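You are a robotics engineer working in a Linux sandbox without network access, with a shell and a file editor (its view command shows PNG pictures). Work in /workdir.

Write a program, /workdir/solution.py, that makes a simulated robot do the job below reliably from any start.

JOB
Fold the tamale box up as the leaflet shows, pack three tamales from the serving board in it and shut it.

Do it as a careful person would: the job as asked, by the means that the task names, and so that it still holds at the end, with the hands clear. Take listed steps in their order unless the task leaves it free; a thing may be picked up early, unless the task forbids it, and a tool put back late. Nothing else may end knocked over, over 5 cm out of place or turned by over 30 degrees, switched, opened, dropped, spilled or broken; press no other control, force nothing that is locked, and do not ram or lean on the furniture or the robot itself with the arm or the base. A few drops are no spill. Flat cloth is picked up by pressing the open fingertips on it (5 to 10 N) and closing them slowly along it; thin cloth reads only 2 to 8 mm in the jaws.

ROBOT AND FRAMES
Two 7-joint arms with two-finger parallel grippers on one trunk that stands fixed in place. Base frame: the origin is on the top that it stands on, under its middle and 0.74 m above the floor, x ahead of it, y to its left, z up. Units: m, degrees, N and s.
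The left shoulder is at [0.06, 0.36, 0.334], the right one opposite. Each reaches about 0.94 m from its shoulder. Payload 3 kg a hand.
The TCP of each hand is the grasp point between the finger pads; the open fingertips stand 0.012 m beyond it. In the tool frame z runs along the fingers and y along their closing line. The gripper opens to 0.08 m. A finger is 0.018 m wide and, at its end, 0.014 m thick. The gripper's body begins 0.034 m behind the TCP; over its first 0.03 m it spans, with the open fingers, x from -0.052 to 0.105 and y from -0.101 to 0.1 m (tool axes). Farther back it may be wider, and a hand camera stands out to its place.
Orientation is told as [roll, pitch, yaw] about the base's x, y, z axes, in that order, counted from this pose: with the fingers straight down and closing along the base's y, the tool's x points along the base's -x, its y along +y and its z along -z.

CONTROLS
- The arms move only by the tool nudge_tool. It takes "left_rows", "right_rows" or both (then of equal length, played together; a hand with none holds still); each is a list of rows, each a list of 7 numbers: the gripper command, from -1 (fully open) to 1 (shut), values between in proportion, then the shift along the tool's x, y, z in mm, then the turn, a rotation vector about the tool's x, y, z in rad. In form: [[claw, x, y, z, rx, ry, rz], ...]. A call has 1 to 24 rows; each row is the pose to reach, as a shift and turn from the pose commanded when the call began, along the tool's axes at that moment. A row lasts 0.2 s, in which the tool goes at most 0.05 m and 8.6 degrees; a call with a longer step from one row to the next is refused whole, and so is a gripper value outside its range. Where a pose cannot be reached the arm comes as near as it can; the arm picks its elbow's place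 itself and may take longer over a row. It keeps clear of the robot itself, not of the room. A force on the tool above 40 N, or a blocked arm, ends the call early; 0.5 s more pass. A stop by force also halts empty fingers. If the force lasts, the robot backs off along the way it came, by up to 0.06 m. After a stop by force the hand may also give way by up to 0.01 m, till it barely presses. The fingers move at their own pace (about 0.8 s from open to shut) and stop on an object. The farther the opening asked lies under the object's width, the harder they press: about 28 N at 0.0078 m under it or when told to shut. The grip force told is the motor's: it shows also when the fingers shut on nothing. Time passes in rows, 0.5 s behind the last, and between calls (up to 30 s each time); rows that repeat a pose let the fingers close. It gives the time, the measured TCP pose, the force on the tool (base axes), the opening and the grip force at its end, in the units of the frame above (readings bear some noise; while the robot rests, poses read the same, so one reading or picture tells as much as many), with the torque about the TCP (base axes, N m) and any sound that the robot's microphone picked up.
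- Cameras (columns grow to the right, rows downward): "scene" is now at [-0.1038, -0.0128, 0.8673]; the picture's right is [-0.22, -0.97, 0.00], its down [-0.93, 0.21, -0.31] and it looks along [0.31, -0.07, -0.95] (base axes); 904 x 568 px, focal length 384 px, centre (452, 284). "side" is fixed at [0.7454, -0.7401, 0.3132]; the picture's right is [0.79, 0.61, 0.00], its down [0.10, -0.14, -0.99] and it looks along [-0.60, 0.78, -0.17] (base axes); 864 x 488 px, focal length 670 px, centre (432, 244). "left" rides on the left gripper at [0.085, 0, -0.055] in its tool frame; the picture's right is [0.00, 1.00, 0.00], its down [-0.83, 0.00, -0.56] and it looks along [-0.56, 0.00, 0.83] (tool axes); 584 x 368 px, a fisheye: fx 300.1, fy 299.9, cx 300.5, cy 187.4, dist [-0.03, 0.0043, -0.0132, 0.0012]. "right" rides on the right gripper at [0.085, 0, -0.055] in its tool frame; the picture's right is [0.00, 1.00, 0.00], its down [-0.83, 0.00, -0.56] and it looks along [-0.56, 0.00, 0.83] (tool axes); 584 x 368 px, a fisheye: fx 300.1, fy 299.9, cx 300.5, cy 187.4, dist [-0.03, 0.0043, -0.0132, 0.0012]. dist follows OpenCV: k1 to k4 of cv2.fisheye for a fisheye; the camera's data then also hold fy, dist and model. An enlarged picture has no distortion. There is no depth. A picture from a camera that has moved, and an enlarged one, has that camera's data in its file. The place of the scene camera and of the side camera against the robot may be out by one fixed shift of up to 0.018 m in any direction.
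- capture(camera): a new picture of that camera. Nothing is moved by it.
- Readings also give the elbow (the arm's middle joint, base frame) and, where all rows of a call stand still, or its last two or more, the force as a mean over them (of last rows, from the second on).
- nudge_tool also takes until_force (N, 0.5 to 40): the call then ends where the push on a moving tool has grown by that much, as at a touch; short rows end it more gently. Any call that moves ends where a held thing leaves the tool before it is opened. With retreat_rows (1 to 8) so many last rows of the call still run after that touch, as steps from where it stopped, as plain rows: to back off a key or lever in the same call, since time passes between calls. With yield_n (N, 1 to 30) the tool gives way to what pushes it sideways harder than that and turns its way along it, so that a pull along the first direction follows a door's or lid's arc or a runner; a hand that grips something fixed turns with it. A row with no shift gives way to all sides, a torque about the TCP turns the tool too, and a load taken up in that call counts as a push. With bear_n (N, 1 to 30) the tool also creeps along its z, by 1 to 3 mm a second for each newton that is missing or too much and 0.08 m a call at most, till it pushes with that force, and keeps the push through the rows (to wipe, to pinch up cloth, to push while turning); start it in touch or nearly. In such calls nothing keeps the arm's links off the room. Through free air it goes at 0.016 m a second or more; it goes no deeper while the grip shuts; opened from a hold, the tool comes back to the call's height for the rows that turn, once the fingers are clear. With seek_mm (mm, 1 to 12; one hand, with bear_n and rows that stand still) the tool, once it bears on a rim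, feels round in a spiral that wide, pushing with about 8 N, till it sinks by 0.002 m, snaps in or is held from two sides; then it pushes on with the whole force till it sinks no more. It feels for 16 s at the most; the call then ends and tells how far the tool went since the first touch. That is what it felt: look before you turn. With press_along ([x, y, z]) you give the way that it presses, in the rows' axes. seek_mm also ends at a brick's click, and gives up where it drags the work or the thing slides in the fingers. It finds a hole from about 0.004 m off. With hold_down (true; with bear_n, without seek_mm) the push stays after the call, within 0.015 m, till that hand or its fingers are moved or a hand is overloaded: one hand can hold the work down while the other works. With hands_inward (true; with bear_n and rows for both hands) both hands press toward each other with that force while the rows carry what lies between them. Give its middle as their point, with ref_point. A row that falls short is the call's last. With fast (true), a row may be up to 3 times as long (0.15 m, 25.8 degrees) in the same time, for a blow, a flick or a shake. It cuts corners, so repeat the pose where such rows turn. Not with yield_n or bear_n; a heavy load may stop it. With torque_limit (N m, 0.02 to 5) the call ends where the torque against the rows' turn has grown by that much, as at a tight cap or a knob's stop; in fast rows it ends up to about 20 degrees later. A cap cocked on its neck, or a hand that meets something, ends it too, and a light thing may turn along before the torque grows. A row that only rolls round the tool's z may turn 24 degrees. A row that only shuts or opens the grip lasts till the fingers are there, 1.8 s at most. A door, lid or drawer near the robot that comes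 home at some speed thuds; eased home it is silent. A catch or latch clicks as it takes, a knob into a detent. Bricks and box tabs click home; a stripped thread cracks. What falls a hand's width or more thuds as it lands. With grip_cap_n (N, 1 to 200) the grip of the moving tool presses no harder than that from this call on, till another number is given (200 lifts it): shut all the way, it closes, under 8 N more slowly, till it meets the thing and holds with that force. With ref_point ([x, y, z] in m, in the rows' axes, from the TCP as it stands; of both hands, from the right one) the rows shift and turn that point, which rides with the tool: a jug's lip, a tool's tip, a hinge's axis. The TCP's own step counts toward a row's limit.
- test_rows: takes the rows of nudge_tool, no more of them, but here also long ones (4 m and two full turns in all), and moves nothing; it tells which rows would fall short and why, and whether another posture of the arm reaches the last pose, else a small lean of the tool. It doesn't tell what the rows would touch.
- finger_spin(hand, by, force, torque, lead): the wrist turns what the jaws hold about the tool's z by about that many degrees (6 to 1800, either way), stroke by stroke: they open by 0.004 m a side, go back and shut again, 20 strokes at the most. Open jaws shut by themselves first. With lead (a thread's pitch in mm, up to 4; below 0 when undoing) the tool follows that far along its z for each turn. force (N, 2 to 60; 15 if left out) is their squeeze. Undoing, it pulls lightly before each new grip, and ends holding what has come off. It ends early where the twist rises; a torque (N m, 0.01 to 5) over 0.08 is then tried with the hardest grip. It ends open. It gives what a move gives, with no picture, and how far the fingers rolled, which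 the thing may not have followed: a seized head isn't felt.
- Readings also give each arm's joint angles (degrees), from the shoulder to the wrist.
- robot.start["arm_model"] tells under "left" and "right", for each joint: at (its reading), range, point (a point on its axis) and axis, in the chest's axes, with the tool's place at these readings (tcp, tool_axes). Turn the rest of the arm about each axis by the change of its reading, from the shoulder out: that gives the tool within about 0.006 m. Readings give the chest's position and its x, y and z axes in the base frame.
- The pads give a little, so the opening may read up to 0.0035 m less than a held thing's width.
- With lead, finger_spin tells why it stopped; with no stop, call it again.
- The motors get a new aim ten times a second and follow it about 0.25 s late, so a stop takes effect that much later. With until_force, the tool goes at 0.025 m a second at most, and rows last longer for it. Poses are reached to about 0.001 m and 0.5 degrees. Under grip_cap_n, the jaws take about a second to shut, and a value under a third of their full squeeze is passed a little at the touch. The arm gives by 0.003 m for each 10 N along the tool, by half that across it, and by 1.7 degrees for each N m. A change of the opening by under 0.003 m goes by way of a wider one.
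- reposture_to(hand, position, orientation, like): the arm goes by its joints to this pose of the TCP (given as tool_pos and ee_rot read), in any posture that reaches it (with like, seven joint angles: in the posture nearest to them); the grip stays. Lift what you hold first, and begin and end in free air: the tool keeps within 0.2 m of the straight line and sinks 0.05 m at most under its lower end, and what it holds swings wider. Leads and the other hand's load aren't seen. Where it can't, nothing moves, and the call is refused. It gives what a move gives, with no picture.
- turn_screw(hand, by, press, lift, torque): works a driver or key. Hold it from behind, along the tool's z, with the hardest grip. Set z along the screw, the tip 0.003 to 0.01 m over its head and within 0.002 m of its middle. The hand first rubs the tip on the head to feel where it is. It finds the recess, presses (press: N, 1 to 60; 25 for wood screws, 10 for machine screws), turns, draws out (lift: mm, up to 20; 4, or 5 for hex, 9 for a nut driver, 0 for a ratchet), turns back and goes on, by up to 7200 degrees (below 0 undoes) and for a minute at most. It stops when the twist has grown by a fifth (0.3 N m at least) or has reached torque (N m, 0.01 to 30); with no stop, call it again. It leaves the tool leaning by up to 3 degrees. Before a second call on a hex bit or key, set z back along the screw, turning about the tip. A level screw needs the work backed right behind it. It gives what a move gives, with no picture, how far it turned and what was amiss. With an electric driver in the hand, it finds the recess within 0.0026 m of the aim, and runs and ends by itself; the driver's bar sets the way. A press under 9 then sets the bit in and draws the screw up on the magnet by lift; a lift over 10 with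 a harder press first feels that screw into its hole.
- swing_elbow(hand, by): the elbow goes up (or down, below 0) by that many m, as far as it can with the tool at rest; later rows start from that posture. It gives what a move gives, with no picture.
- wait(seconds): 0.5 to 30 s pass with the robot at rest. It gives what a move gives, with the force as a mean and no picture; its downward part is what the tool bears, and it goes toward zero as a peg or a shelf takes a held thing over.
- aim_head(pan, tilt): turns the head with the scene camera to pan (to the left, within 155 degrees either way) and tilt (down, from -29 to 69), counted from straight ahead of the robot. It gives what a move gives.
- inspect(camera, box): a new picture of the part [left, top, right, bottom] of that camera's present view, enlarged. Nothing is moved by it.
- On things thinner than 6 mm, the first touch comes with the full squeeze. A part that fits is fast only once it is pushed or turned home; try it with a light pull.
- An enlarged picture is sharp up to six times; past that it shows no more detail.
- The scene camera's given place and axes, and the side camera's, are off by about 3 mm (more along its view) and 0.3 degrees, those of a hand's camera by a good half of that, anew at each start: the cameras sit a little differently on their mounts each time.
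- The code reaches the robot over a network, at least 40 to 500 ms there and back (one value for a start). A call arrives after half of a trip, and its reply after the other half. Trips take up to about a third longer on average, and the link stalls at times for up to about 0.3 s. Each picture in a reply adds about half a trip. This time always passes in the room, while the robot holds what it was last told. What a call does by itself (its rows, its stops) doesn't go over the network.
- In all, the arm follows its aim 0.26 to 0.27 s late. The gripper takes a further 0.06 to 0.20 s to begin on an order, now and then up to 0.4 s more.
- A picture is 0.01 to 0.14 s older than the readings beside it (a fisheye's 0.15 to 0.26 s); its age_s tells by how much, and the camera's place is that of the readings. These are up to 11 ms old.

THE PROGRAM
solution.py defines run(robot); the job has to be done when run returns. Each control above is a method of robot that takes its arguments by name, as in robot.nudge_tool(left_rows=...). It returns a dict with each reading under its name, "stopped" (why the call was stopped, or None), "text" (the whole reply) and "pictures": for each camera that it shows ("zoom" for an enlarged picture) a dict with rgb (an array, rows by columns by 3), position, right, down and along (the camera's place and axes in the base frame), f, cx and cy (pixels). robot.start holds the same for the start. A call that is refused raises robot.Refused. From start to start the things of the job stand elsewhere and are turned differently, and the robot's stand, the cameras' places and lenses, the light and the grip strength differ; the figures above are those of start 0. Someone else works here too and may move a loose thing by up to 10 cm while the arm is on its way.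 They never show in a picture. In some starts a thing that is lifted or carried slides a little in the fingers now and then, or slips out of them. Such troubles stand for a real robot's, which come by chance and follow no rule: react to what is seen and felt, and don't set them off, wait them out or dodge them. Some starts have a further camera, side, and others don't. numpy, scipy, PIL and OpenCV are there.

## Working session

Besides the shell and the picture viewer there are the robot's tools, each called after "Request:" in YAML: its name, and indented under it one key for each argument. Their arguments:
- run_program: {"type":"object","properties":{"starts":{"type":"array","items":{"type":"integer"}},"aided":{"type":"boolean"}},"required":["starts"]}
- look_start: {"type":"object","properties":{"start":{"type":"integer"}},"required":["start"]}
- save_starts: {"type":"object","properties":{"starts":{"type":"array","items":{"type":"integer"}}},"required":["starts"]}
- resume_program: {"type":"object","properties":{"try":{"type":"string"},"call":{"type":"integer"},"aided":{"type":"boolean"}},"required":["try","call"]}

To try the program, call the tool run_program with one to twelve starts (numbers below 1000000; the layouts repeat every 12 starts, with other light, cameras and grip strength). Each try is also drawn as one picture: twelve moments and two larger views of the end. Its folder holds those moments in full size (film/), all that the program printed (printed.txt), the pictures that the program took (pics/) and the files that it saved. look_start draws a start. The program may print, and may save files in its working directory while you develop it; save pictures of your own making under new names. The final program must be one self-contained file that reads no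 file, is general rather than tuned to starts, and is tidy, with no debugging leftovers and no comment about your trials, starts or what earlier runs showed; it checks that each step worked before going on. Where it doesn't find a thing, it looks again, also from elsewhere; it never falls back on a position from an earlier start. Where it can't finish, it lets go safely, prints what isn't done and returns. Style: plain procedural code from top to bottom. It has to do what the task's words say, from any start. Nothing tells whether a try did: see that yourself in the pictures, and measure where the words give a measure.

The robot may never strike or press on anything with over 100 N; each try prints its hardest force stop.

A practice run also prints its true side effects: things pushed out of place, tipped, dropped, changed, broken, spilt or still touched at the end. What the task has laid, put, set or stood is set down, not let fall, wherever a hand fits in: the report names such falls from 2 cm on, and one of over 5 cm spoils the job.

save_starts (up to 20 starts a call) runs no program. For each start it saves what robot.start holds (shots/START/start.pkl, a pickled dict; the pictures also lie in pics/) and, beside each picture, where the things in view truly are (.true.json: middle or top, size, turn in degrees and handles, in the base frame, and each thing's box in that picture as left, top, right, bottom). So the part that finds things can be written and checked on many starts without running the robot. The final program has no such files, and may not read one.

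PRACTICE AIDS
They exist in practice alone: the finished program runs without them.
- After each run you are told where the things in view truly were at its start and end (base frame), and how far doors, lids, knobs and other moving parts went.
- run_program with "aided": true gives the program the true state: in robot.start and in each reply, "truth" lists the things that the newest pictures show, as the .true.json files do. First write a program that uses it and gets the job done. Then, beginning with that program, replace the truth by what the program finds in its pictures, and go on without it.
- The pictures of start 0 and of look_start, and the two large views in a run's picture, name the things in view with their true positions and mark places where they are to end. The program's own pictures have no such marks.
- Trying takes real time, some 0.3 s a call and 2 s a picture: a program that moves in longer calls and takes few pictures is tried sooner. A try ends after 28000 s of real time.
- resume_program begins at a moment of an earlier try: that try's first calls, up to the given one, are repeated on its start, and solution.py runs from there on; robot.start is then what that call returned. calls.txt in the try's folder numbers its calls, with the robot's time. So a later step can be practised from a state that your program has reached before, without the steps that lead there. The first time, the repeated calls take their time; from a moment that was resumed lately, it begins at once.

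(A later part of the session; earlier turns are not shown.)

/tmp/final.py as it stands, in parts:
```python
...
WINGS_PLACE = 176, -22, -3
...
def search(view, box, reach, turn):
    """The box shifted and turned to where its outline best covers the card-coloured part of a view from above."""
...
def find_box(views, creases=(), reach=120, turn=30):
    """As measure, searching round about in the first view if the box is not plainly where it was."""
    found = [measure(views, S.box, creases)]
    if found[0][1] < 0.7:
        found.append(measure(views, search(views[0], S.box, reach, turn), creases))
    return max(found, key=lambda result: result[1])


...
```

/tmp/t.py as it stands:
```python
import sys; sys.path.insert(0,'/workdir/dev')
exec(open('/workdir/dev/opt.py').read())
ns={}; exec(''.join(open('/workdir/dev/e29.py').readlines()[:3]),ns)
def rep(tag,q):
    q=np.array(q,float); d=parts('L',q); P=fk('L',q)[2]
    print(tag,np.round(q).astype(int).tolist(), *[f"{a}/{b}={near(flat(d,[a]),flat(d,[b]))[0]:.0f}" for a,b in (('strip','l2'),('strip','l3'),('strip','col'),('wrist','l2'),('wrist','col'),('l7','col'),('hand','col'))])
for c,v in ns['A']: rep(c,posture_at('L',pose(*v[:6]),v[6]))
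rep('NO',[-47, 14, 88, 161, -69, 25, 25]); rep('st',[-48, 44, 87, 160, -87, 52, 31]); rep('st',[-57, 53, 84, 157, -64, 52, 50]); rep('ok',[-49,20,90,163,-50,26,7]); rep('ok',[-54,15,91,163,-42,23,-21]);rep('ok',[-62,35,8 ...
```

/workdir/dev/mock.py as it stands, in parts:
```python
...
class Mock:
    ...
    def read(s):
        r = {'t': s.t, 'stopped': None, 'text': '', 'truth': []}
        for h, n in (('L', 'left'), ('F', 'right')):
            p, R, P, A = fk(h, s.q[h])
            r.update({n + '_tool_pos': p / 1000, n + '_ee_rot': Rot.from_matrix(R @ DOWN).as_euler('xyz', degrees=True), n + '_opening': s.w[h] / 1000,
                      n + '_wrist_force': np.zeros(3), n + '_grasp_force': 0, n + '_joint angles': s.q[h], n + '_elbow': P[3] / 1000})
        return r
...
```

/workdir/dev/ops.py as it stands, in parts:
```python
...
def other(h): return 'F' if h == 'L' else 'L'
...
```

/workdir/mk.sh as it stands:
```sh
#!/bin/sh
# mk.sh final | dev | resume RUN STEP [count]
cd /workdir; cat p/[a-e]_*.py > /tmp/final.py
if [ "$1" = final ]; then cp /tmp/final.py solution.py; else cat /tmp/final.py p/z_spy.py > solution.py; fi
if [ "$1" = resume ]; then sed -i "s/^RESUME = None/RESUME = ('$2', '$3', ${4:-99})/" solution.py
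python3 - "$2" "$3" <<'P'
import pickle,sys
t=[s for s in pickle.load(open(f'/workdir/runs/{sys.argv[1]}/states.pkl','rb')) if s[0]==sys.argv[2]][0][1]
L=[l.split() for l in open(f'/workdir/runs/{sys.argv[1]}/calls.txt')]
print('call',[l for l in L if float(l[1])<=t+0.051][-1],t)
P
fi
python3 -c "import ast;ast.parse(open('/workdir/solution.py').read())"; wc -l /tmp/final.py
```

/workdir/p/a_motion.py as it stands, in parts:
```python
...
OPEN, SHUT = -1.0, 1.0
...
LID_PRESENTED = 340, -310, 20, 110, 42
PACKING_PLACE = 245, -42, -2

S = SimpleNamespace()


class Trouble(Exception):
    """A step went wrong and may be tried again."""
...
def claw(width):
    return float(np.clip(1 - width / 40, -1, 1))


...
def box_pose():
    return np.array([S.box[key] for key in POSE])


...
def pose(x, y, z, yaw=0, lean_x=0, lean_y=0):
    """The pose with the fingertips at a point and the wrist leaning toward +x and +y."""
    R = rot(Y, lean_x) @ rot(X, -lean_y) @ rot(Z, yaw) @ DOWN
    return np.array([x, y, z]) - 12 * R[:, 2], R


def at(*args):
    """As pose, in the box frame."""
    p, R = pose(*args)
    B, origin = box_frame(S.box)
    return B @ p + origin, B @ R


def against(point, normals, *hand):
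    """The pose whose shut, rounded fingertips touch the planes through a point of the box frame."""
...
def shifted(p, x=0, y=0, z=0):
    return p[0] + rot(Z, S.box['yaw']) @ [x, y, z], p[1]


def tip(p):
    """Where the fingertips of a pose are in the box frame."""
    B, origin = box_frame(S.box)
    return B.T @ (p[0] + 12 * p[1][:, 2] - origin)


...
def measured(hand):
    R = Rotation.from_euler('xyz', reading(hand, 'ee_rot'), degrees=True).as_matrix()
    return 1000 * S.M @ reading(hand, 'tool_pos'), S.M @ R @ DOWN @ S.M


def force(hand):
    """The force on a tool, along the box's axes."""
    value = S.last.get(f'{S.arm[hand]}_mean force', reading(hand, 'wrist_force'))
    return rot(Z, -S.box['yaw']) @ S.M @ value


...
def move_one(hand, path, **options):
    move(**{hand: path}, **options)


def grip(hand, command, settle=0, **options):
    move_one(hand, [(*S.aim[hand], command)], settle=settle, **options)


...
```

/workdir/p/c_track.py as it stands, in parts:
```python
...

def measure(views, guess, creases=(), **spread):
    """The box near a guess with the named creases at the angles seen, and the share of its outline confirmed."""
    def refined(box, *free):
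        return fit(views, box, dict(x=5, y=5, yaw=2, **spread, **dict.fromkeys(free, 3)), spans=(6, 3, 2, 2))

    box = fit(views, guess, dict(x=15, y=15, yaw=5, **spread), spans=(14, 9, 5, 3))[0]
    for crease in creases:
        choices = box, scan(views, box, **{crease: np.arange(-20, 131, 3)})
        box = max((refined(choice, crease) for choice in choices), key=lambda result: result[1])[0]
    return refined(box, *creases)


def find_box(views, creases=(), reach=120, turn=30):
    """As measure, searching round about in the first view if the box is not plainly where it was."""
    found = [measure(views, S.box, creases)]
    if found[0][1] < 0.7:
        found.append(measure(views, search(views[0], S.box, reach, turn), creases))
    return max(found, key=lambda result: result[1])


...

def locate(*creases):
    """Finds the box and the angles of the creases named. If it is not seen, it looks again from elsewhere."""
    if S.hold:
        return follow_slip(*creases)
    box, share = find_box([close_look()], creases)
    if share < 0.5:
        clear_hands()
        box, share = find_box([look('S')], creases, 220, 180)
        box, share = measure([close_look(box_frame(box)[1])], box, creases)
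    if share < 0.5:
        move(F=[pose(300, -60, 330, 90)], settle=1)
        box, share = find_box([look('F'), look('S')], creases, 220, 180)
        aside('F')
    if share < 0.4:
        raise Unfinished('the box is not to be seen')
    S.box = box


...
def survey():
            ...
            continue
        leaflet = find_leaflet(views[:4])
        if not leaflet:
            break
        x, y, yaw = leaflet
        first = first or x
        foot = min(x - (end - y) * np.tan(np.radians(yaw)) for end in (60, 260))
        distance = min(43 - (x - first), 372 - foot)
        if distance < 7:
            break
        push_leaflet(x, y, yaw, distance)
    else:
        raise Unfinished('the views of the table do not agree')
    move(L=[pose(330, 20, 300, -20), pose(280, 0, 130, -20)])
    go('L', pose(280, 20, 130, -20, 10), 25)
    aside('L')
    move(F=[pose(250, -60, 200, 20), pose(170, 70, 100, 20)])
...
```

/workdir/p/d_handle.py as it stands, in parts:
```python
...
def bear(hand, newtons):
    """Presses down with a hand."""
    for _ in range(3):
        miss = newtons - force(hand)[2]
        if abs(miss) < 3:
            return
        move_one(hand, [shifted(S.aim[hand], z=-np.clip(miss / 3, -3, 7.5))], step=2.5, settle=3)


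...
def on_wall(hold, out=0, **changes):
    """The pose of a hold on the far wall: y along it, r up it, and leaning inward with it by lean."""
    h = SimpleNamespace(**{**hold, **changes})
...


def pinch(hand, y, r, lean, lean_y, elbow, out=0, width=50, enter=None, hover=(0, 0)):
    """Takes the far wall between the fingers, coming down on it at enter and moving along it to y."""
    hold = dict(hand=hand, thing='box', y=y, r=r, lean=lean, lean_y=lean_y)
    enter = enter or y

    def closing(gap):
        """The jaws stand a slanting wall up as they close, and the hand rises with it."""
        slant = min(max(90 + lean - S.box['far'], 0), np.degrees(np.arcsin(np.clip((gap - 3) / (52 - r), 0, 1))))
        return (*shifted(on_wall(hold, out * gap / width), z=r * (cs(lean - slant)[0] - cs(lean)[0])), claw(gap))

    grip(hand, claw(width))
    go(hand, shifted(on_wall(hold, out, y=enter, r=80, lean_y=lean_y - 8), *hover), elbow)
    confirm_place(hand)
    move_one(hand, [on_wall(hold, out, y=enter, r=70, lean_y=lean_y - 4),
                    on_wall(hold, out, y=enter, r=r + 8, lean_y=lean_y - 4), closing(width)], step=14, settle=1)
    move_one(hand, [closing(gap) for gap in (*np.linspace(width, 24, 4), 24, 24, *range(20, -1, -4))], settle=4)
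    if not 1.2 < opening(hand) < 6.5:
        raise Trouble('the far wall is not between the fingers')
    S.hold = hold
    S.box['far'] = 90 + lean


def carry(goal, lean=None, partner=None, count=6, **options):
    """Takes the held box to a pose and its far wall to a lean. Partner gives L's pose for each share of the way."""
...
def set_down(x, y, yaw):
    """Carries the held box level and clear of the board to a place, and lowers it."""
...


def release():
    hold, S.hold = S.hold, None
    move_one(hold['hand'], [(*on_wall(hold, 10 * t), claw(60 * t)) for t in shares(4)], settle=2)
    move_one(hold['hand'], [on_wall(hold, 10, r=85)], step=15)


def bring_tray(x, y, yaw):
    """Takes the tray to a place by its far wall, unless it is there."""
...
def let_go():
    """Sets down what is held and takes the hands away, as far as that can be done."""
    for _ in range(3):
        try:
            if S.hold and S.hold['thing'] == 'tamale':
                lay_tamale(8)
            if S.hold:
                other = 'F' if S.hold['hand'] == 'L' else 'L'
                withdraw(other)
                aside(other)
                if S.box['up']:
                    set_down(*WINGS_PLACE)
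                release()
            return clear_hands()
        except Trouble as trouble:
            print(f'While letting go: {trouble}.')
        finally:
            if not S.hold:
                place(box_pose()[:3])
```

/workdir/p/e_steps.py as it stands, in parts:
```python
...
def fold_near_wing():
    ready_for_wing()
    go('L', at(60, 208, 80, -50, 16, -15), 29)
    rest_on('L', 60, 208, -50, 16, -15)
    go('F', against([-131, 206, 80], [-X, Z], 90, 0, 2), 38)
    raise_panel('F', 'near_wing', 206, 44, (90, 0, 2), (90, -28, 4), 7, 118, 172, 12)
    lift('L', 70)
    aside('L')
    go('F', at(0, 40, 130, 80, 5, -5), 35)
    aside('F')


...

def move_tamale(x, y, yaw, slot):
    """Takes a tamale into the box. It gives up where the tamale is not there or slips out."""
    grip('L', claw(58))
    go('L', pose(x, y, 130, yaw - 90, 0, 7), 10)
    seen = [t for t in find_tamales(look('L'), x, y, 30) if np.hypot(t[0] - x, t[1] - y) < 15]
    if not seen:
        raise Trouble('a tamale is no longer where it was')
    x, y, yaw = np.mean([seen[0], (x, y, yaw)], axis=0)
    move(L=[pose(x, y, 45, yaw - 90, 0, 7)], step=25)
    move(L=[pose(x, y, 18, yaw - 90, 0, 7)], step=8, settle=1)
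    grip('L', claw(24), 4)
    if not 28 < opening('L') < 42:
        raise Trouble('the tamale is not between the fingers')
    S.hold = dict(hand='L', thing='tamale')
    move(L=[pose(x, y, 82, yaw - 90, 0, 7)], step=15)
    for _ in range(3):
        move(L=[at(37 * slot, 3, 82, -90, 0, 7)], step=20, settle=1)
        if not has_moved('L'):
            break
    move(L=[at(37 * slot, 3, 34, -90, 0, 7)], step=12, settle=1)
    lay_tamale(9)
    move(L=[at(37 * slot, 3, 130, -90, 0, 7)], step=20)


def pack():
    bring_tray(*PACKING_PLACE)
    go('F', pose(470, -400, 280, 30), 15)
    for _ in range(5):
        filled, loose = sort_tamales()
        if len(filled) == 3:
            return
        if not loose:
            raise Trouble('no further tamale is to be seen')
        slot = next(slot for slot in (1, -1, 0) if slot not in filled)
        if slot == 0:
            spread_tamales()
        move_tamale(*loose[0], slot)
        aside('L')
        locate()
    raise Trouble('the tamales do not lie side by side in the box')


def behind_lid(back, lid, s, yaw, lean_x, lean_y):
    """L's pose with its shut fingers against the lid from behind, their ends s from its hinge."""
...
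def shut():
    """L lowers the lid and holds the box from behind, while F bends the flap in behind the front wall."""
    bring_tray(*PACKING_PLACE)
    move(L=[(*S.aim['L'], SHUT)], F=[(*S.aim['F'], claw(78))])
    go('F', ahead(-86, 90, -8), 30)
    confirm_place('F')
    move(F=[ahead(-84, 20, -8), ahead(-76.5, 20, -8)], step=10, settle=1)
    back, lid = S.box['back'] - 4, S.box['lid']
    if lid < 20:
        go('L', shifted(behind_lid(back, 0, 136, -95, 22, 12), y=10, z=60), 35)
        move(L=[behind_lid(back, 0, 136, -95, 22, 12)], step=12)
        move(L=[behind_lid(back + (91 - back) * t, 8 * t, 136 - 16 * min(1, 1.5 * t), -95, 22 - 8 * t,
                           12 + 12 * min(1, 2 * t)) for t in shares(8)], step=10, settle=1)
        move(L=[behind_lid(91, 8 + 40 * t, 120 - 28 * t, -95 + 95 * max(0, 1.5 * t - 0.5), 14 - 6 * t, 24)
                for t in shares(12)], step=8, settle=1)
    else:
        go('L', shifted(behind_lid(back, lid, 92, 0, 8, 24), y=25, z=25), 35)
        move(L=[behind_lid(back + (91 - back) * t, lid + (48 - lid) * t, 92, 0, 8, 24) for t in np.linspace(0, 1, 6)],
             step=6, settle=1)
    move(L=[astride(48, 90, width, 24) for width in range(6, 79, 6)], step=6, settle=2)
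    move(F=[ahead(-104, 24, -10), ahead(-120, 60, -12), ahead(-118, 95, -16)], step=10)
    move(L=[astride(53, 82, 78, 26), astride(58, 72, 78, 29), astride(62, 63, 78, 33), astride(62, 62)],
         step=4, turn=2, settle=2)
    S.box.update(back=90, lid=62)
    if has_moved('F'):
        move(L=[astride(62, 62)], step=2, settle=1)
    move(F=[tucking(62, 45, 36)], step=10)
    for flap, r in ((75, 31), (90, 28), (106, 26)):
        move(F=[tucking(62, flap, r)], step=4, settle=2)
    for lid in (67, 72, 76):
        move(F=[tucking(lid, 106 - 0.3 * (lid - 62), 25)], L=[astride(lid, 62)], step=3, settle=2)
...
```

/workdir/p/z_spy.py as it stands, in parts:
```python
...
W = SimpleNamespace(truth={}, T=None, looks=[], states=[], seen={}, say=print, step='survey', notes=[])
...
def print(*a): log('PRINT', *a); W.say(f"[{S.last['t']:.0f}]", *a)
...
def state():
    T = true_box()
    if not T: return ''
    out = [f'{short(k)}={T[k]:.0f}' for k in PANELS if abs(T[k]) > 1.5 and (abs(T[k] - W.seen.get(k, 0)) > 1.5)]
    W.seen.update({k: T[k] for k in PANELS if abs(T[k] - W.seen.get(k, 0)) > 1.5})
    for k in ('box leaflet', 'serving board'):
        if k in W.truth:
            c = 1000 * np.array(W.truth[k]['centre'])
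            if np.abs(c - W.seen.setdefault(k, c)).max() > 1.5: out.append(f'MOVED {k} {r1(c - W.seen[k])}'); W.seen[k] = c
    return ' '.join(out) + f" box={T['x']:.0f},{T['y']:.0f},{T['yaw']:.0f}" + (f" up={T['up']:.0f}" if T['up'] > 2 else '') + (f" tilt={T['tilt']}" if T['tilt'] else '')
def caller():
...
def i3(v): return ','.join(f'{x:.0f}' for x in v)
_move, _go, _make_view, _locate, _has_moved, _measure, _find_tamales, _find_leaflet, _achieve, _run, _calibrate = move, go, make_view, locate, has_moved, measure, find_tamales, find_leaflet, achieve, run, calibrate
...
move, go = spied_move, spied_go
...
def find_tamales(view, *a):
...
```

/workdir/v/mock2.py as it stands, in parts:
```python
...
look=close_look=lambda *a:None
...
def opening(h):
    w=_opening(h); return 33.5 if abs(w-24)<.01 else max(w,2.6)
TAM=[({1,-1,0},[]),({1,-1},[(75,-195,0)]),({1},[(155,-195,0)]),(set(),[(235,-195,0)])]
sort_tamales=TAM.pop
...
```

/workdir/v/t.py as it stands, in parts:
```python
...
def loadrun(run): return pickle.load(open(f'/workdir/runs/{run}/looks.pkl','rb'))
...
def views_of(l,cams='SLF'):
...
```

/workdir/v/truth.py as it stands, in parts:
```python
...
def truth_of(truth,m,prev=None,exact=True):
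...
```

```bash
cd /workdir; python3 - <<'P'
def sub(f,a,b,n=1):
    s=open(f).read(); assert s.count(a)>=1,(f,a); open(f,'w').write(s.replace(a,b))
C,D,E='p/c_track.py','p/d_handle.py','p/e_steps.py'
sub(C,"def measure(views, guess, creases=(), **spread):","def measure(views, guess, creases=(), off=15, **spread):")
sub(C,"dict(x=15, y=15, yaw=5, **spread), spans=(14, 9, 5, 3))[0]","dict(x=off, y=off, yaw=off / 3, **spread), spans=(off - 1, 0.6 * off, 5, 3))[0]")
sub(C,'''    found = [measure(views, S.box, creases)]
    if found[0][1] < 0.7:
        found.append(measure(views, search(views[0], S.box, reach, turn), creases))
    return max(found, key=lambda result: result[1])
''','''    guesses = [{**S.box, 'back': back, 'lid': lid} for back, lid in LID_STATES] if 'lid' in creases else [S.box]
    found = [measure(views, guess, creases) for guess in guesses]
    if max(share for _, share in found) < 0.7:
        found += [measure(views, search(views[0], guess, reach, turn), creases) for guess in guesses]
    return max(found, key=lambda result: result[1])
''')
s=open(C).read()
old=s[s.index("    hold = S.hold\n    spread = dict(up=10"):s.index("def locate(")]
new='''    hold, wanted = S.hold, box_pose()
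    if S.box['up'] < 20:
        box = measure(views, S.box, creases, 4)[0]
        return S.box.update({crease: box[crease] for crease in creases})
    guesses = [{**S.box, 'up': S.box['up'] - drop, 'pitch': S.box['pitch'] - droop}
               for drop, droop in ((0, 0), (10, 6), (10, -6), (20, 12))]
    box, share = max((measure(views, guess, creases, up=10, pitch=8) for guess in guesses), key=lambda result: result[1])
    if share < 0.3:
        raise Trouble('the box does not lie in the fingers as it should')
    S.box.update({crease: box[crease] for crease in creases})
    if abs(box['pitch'] - S.box['pitch']) > 3.5 or abs(box['up'] - S.box['up']) > 6:
        hold['lean_y'] += box['pitch'] - S.box['pitch']
        S.box = box
        _, hold['y'], height = tip(S.aim[hold['hand']])
        hold['r'] = height - 1.5
        carry(wanted)


'''
sub(C,old,new)
sub(C,"creases, 220, 180)","creases, 220, 45)")
sub(C,"if distance < 7:","if distance < 12:")
sub('p/a_motion.py',"PACKING_PLACE = 245, -42, -2\n","PACKING_PLACE = 245, -42, -2\n\n# angles of the back wall and the lid at which the two can come to rest\nLID_STATES = (30, 0), (35, 40), (35, 80), (87, 48), (88, 92)\n")
sub(D,'''settle=4)
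    if not 1.2 < opening(hand) < 6.5:''','''settle=4)
    for _ in range(3):
        if opening(hand) > 4.5 and force(hand)[2] > 4:
            hold['r'] += 3
            move_one(hand, [on_wall(hold)], settle=3)
    if not 1.2 < opening(hand) < 7.5:''')
sub(D,"[closing(gap) for gap in (*np.linspace(width, 24, 4), 24, 24, *range(20, -1, -4))], settle=4)","[closing(gap) for gap in np.linspace(width, 24, 4)[1:]], settle=2)\n    move_one(hand, [closing(gap) for gap in range(20, -1, -4)], settle=4)")
sub(D,"move_one(hold['hand'], [on_wall(hold, 10, r=85)], step=15)","move_one(hold['hand'], [on_wall(hold, 10, r=85, y=min(hold['y'], 0))], step=15)")
sub(E,"go('L', at(60, 208, 80, -50, 16, -15), 29)","go('L', at(60, 208, 80, -50, 16, -15), 33)")
sub(E,"against([-131, 206, 80], [-X, Z], 90, 0, 2), 38)","against([-131, 206, 60], [-X, Z], 90, 0, -2), 38)")
sub(E,"(90, 0, 2), (90, -28, 4), 7,","(90, 0, -2), (90, -28, 1), 7,")
s=open(E).read()
old=s[s.index("def move_tamale("):s.index("    for _ in range(3):\n        move(L=[at(37 * slot, 3, 82")]
new='''def take_tamale(x, y, yaw, others):
    """Lifts a tamale. The jaws open less where another lies close by, and the hand leans away from the mast."""
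    def hand(z):
        return pose(x, y, z, yaw - 90, np.clip((90 - x) / 15, 0, 5), 6)

    room = min([99] + [np.hypot(other[0] - x, (other[1] - y) / 3) for other in others])
    grip('L', claw(np.clip(2 * room - 62, 43, 58)))
    go('L', hand(130), np.interp(x, [20, 220], [55, 20]))
    seen = [t for t in find_tamales(look('L'), x, y, 30) if np.hypot(t[0] - x, t[1] - y) < 15]
    if not seen:
        raise Trouble('a tamale is no longer where it was')
    x, y, yaw = np.mean([seen[0], (x, y, yaw)], axis=0)
    move(L=[hand(42)], step=25, settle=2)
    move(L=[hand(18)], step=5, settle=1, until_force=8)
    if tip(measured('L'))[2] > 23:
        raise Trouble('a finger met something over the board')
    grip('L', claw(24), 4)
    if not 28 < opening('L') < 42:
        raise Trouble('the tamale is not between the fingers')
    S.hold = dict(hand='L', thing='tamale')
    move(L=[hand(82)], step=15)


def put_tamale(slot):
'''
sub(E,old,new)
sub(E,"        move_tamale(*loose[0], slot)\n","        take_tamale(*loose[0], loose[1:])\n        put_tamale(slot)\n")
sub(E,"    bring_tray(*PACKING_PLACE)\n    move(L=[(*S.aim['L'], SHUT)], F=[(*S.aim['F'], claw(78))])","    bring_tray(*PACKING_PLACE)\n    locate('back', 'lid')\n    move(L=[(*S.aim['L'], SHUT)], F=[(*S.aim['F'], claw(78))])")
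sub(E,"back, lid = S.box['back'] - 4, S.box['lid']","back, lid = S.box['back'] - 6, S.box['lid']")
sub(E,"""        go('L', shifted(behind_lid(back, 0, 136, -95, 22, 12), y=10, z=60), 35)
        move(L=[behind_lid(back, 0, 136, -95, 22, 12)], step=12)
""","""        start = behind_lid(back, 0, 136, -95, 26, 12)
        go('L', shifted(start, y=18, z=60), 35)
        move(L=[shifted(start, y=18), start], step=10)
""")
sub(E,"-95, 22 - 8 * t,","-95, 26 - 12 * t,")
Z='p/z_spy.py'
sub(Z,"def measure(views, guess, creases=(), **spread):\n    t = time.process_time(); box, share = _measure(views, guess, creases, **spread)","def measure(views, guess, creases=(), off=15, **spread):\n    t = time.process_time(); box, share = _measure(views, guess, creases, off, **spread)")
sub(Z,"    return ' '.join(out) + f\" box=","""    for t in getattr(W, 'tam', []):
        c = 1000 * np.array(t['centre']) * [1, S.mirror, 1]; old = W.seen.setdefault('tams', [])
        if c[2] < 30 and c[1] < -125 and not any(np.abs(c - o).max() < 3 for o in old): old.append(c); out.append('TAM ' + i3(c))
    return ' '.join(out) + f\" box=""")
P
./mk.sh dev; export OMP_NUM_THREADS=1; sed -i "s/(75,-195,0)/(14,-195,5)/" v/mock2.py; python3 v/mock2.py letgo | grep -v wander | sed -n '/crease the far/,/near wall/p;/raise the front/,/roll/p;/near wing/,/far wing/p;/pack three/,$p' | cut -c1-170
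```

```text
1506 /tmp/final.py
== crease the far wall 149
  let_go
== raise the near wall 175
== raise the front 395
raise_front:1160 arms=14(l7/hand)
raise_front:1161 arms=12(l7/hand)
  let_go
release:956 Lself=26(strip/l2) Llim=2(j4)
withdraw:1002 Lself=44(wrist/l2) Llim=2(j4)
withdraw:1003 Lself=52(wrist/l2) Llim=-1(j4)
clear_hands:1017 go Llim=-1(j4)
== roll the front over 450
== fold the near wing 610
fold_near_wing:1230 go arms=20(l7/hand)
raise_panel:886 arms=18(hand/hand)
raise_panel:889 arms=17(hand/hand)
raise_panel:893 arms=20(hand/hand)
  let_go
== fold the far wing 684
== pack three tamales 924
  let_go
== shut the box 1029
shut:1426 go Llim=5(j4)
shut:1427 Llim=5(j4)
shut:1428 Llim=3(j4)
shut:1437 Fself=50(strip/l2)
  let_go
The box is folded, packed with three tamales and shut.
```

```bash
cd /workdir; python3 - <<'P'
def sub(f,a,b,n=1):
    s=open(f).read(); assert s.count(a)>=1,(f,a); open(f,'w').write(s.replace(a,b))
C,D,E='p/c_track.py','p/d_handle.py','p/e_steps.py'
sub(D,"    hold = dict(hand=hand, thing='box', y=y, r=r, lean=lean, lean_y=lean_y)\n    enter = enter or y\n","    enter = enter or y\n    hold = dict(hand=hand, thing='box', y=y, r=r, lean=lean, lean_y=lean_y, enter=enter)\n")
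sub(D,"[on_wall(hold, 10, r=85, y=min(hold['y'], 0))], step=15)","[on_wall(hold, 10, r=r, y=hold['enter'], lean_y=hold['lean_y'] - 4) for r in (40, 85)], step=15)")
sub(E,"-95, 26 - 12 * t,","-95, 26 - 12 * t * t,")
P
./mk.sh dev; export OMP_NUM_THREADS=1; python3 v/mock2.py letgo | grep -v "wander" | grep -E "^release|^withdraw|^clear|^shut|^let_go:|^==" | cut -c1-170 | grep -B1 -v "^==" | grep -v "^--"; python3 v/mock2.py | grep "^release"
```

```text
1506 /tmp/final.py
== fold the front ears in 248
release:955 Lleaf=9(hand)
release:956 Lleaf=-4(hand)
== fold the back ears in 534
release:956 Fself=47(strip/l2)
== fold the flap 762
release:956 Fself=40(strip/l2)
withdraw:1002 Fself=40(strip/l2)
withdraw:1003 Fself=25(strip/l2)
clear_hands:1017 go Fself=26(strip/l2)
== shut the box 1033
shut:1426 go Llim=5(j4)
shut:1427 Llim=5(j4)
shut:1428 Llim=4(j4)
shut:1437 Fself=50(strip/l2)
release:956 Fself=47(strip/l2)
```

```bash
cd /workdir; python3 - <<'P'
def sub(f,a,b,n=1):
    s=open(f).read(); assert s.count(a)>=1,(f,a); open(f,'w').write(s.replace(a,b))
C,D,E='p/c_track.py','p/d_handle.py','p/e_steps.py'
sub(D,"    move_one(hold['hand'], [on_wall(hold, 10, r=r, y=hold['enter'], lean_y=hold['lean_y'] - 4) for r in (40, 85)], step=15)",
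"    way_out = dict(y=hold['enter'], lean_y=hold['lean_y'] - (hold['y'] - hold['enter']) / 20)\n    move_one(hold['hand'], [on_wall(hold, 10, r=r, **way_out) for r in (40, 85)], step=15)")
sub(D,"                    set_down(*WINGS_PLACE)\n","                    set_down(*WINGS_PLACE)\n                elif S.box['y'] > 80:\n                    carry((205, 130, 8))\n")
P
./mk.sh dev; export OMP_NUM_THREADS=1; python3 v/mock2.py letgo | grep -v "wander" | grep -E "^release|^withdraw|^clear|^let_go:|^==" | cut -c1-170 | grep -B1 -v "^==" | grep -v "^--"; python3 v/mock2.py | grep "^release"; sed -n 1,60p v/t.py
```

```text
1509 /tmp/final.py
== fold the front ears in 248
let_go:1045 Lself=52(strip/l2)
release:955 Lself=52(strip/l2)
== crease the front 336
let_go:1045 Lself=51(strip/l2)
release:955 Lself=52(strip/l2)
== raise the front 408
let_go:1045 Lself=51(strip/l2)
release:955 Lself=52(strip/l2)
== fold the flap 776
release:957 Fself=45(strip/l2)
withdraw:1003 Fself=45(strip/l2)
withdraw:1004 Fself=37(strip/l2)
clear_hands:1018 go Fself=39(strip/l2)
import pickle,sys,glob,time,collections
exec(''.join(open('/workdir/p/'+f).read() for f in ('a_motion.py','b_vision.py','c_track.py')))
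exec(open('/workdir/v/truth.py').read())
S.robot=SimpleNamespace(start=pickle.load(open('/workdir/shots/0/start.pkl','rb')))
def loadrun(run): return pickle.load(open(f'/workdir/runs/{run}/looks.pkl','rb'))
def setlook(l):
    global measured,reading
    S.mirror=l['m']; S.M=np.diag([1.,l['m'],1])
    measured=lambda h:l['tool'][h]
    reading=lambda h,k:l['q'][h] if k=='joint angles' else l['w'][h]/1000
def views_of(l,cams='SLF'):
    setlook(l); return [make_view(c,{**p,'rgb':cv2.imdecode(p['rgb'],1)}) for c,p in l['pics'].items() if c in cams]
def draw(view,box,w=900,caps=True):
    im=np.ascontiguousarray(view.data['rgb'][...,::-1]); k=w/im.shape[1]
    if caps:
        h,ww=im.shape[:2]; d=view.data; u,v=np.meshgrid((np.arange(0,ww,4)-d['cx'])/d['f'],(np.arange(0,h,4)-d['cy'])/d['f']); r=np.hypot(u,v)+1e-9
        ray=unit((np.stack([u/r*np.sin(r),v/r*np.sin(r),np.cos(r)],2) if d.get('model') else np.stack([u,v,u*0+1],2))@view.axes.T)
        hid=cv2.resize(hidden(view,view.eye+ray*np.where(ray[...,2:]<-.05,view.eye[2]/-np.minimum(ray[...,2:],-.05),2000)).astype(np.uint8),(ww,h))>0
        im[hid]=im[hid]*0.8+np.array([50,0,0])
    im=cv2.resize(im,None,fx=k,fy=k,interpolation=cv2.INTER_AREA)
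    if box:
        keep,points,out=silhouette(view,frames(box),3); offset,clear,_=edge_offsets(view,points,out,2)
        for p,o,c in zip((pixels(view,points)+.5)*k-.5,offset,clear):
            if np.isfinite(c): cv2.circle(im,tuple(np.int32(p*16)),20,(0,255,0) if abs(o)<1.5 and c>.5 else (0,0,255),-1,cv2.LINE_AA,4)
    return im
def montage(ims,n):
    h=max(i.shape[0] for i in ims); ims=[np.pad(i,((0,h-i.shape[0]),(0,0),(0,0))) for i in ims]
    while len(ims)%n: ims.append(ims[0]*0)
    cv2.imwrite('/tmp/m.png',np.vstack([np.hstack(ims[i:i+n]) for i in range(0,len(ims),n)]))
def calib(L):
    S.seats={c:np.zeros(6) for c in 'SLF'}
    vs=[v for l in L[:4] for v in views_of(l)]; T=truth_of(L[0]['truth'],L[0]['m'],truth_of(L[2]['truth'],L[0]['m']))
    b=search(vs[0],{**dict.fromkeys((*POSE,*PANELS),0.),'x':200,'y':100},160,45)
    b=fit(vs[:1],b,dict(x=20,y=20,yaw=5))[0]
    bh=fit(vs[1:],b,dict(x=30,y=30,yaw=5),spans=(25,18,12,8,5,3))[0]
    S.seats['S'][:2]+=[bh['x']-b['x'],bh['y']-b['y']]; correct(vs[0])
    return vs,fit(vs,bh,dict(x=20,y=20,yaw=5),spans=(6,4,3,2,2,2),cameras='SLF')[0],T
```

```bash
cd /workdir; cat > /tmp/o1.py <<'E'
exec(open('/workdir/v/t.py').read())
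CR={'fold the front ears in':('far_front_ear','near_front_ear'),'crease the front':('rim',),'raise the front':('front',)}
for run in sorted(glob.glob('/workdir/runs/085_*')):
    L=loadrun(run.split('/')[-1]); out=[]
    for i,l in enumerate(L):
        if l['tag'] in CR and l['hold'] and 'F' in l['pics'] and 'L' in L[i-1]['pics']:
            S.seats=l['seats']; vs=[v for k in (i-2,i-1,i) for v in views_of(L[k])]; T=truth_of(l['truth'],l['m'],truth_of(l['truth'],l['m'],exact=False),False)
            b,sh=measure(vs,l['box'],CR[l['tag']],4); out.append(f"{sh:.2f} "+' '.join(f"{b[c]:.0f}({T[c]:.0f})" for c in CR[l['tag']]))
    l=[l for l in L if l['tag']=='shut the box' and 'S' in l['pics']]
    for l in (l[-1:] if not run.endswith('47') else l[1:]):
        S.seats=l['seats']; vs=views_of(l); S.box=dict(l['box']); T=truth_of(l['truth'],l['m'],truth_of(l['truth'],l['m'],exact=False),False)
        if run.endswith('47'): S.box.update(x=248,y=-42,yaw=-1,far=90)
        t=time.time(); b,sh=find_box(vs,('back','lid')); out.append(f"SHUT {sh:.2f} e={b['x']-T['x']:.0f},{b['y']-T['y']:.0f},{b['yaw']-T['yaw']:.0f} "+' '.join(f"{b[c]:.0f}({T[c]:.0f})" for c in ('back','lid'))+f' {time.time()-t:.0f}s')
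    print(run[-2:],' | '.join(out))
E
export OMP_NUM_THREADS=1; python3 /tmp/o1.py
```

```text
36 0.62 70(66) 60(64) | 0.61 37(36) | 0.39 41(39) | SHUT 0.88 e=0,0,1 87(88) 94(93) 6s
37 0.82 70(66) 60(64) | 0.84 36(36) | 0.59 38(38) | SHUT 0.99 e=1,1,0 88(88) 96(93) 6s
38 0.82 67(64) 58(62) | 0.84 34(35) | 0.57 35(36)
39 0.65 65(63) 64(62) | 0.67 38(35) | 0.38 38(38) | 0.42 34(34) | SHUT 0.99 e=-0,-1,1 88(88) 97(93) 6s
40 0.85 65(65) 60(63) | 0.84 36(36) | 0.58 39(38) | SHUT 0.99 e=2,1,1 88(88) 97(92) 5s
41 0.83 68(67) 59(61) | 0.83 36(35) | 0.65 37(36) | SHUT 0.97 e=-0,0,0 88(88) 95(93) 6s
42 0.73 67(63) 57(61) | 0.73 35(36) | 0.47 38(37) | SHUT 0.99 e=1,-1,0 88(88) 95(92) 7s
43 0.78 67(64) 60(61) | 0.76 37(36) | 0.60 39(38) | SHUT 0.99 e=1,0,-0 88(88) 97(93) 5s
44 0.79 67(65) 60(62) | 0.78 35(35) | 0.67 37(36) | SHUT 0.99 e=-0,-0,0 88(88) 95(93) 6s
45 0.82 70(67) 60(63) | 0.84 36(36) | 0.47 39(40) | SHUT 0.99 e=2,1,1 88(88) 97(93) 4s
46 0.66 65(64) 60(61) | 0.59 35(35) | 0.34 35(37) | SHUT 0.84 e=1,0,0 88(88) 96(92) 6s
47 0.64 66(63) 60(63) | 0.65 36(35) | 0.38 38(37) | SHUT 0.89 e=1,-1,0 25(31) 84(85) 12s | SHUT 0.86 e=2,1,0 29(31) 79(85) 11s | SHUT 0.90 e=1,-1,0 25(31) 84(85) 12s | SHUT 0.38 e=-41,-16,46 37(31) 62(85) 10s | SHUT 0.97 e=-0,-0,0 10(14) 85(81) 11s | SHUT 0.85 e=1,0,0 18(14) 76(81) 12s | SHUT 0.97 e=-0,-0,0 10(14) 85(81) 11s | SHUT 0.97 e=1,0,0 8(10) 85(82) 10s | SHUT 0.87 e=0,-0,0 115(4) 87(42) 9s | SHUT 0.96 e=0,-1,-0 9(4) 79(78) 9s
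```

```bash
cd /workdir; python3 - <<'P'
def sub(f,a,b,n=1):
    s=open(f).read(); assert s.count(a)>=1,(f,a); open(f,'w').write(s.replace(a,b))
C,D,E='p/c_track.py','p/d_handle.py','p/e_steps.py'
sub(E,"for width in range(6, 79, 6)], step=6, settle=2)\n","for width in range(6, 79, 6)], step=6, settle=2)\n    if np.linalg.norm(force('L')) > 12:\n        raise Trouble('the lid does not give way')\n")
P
./mk.sh dev
```

```text
1511 /tmp/final.py
```

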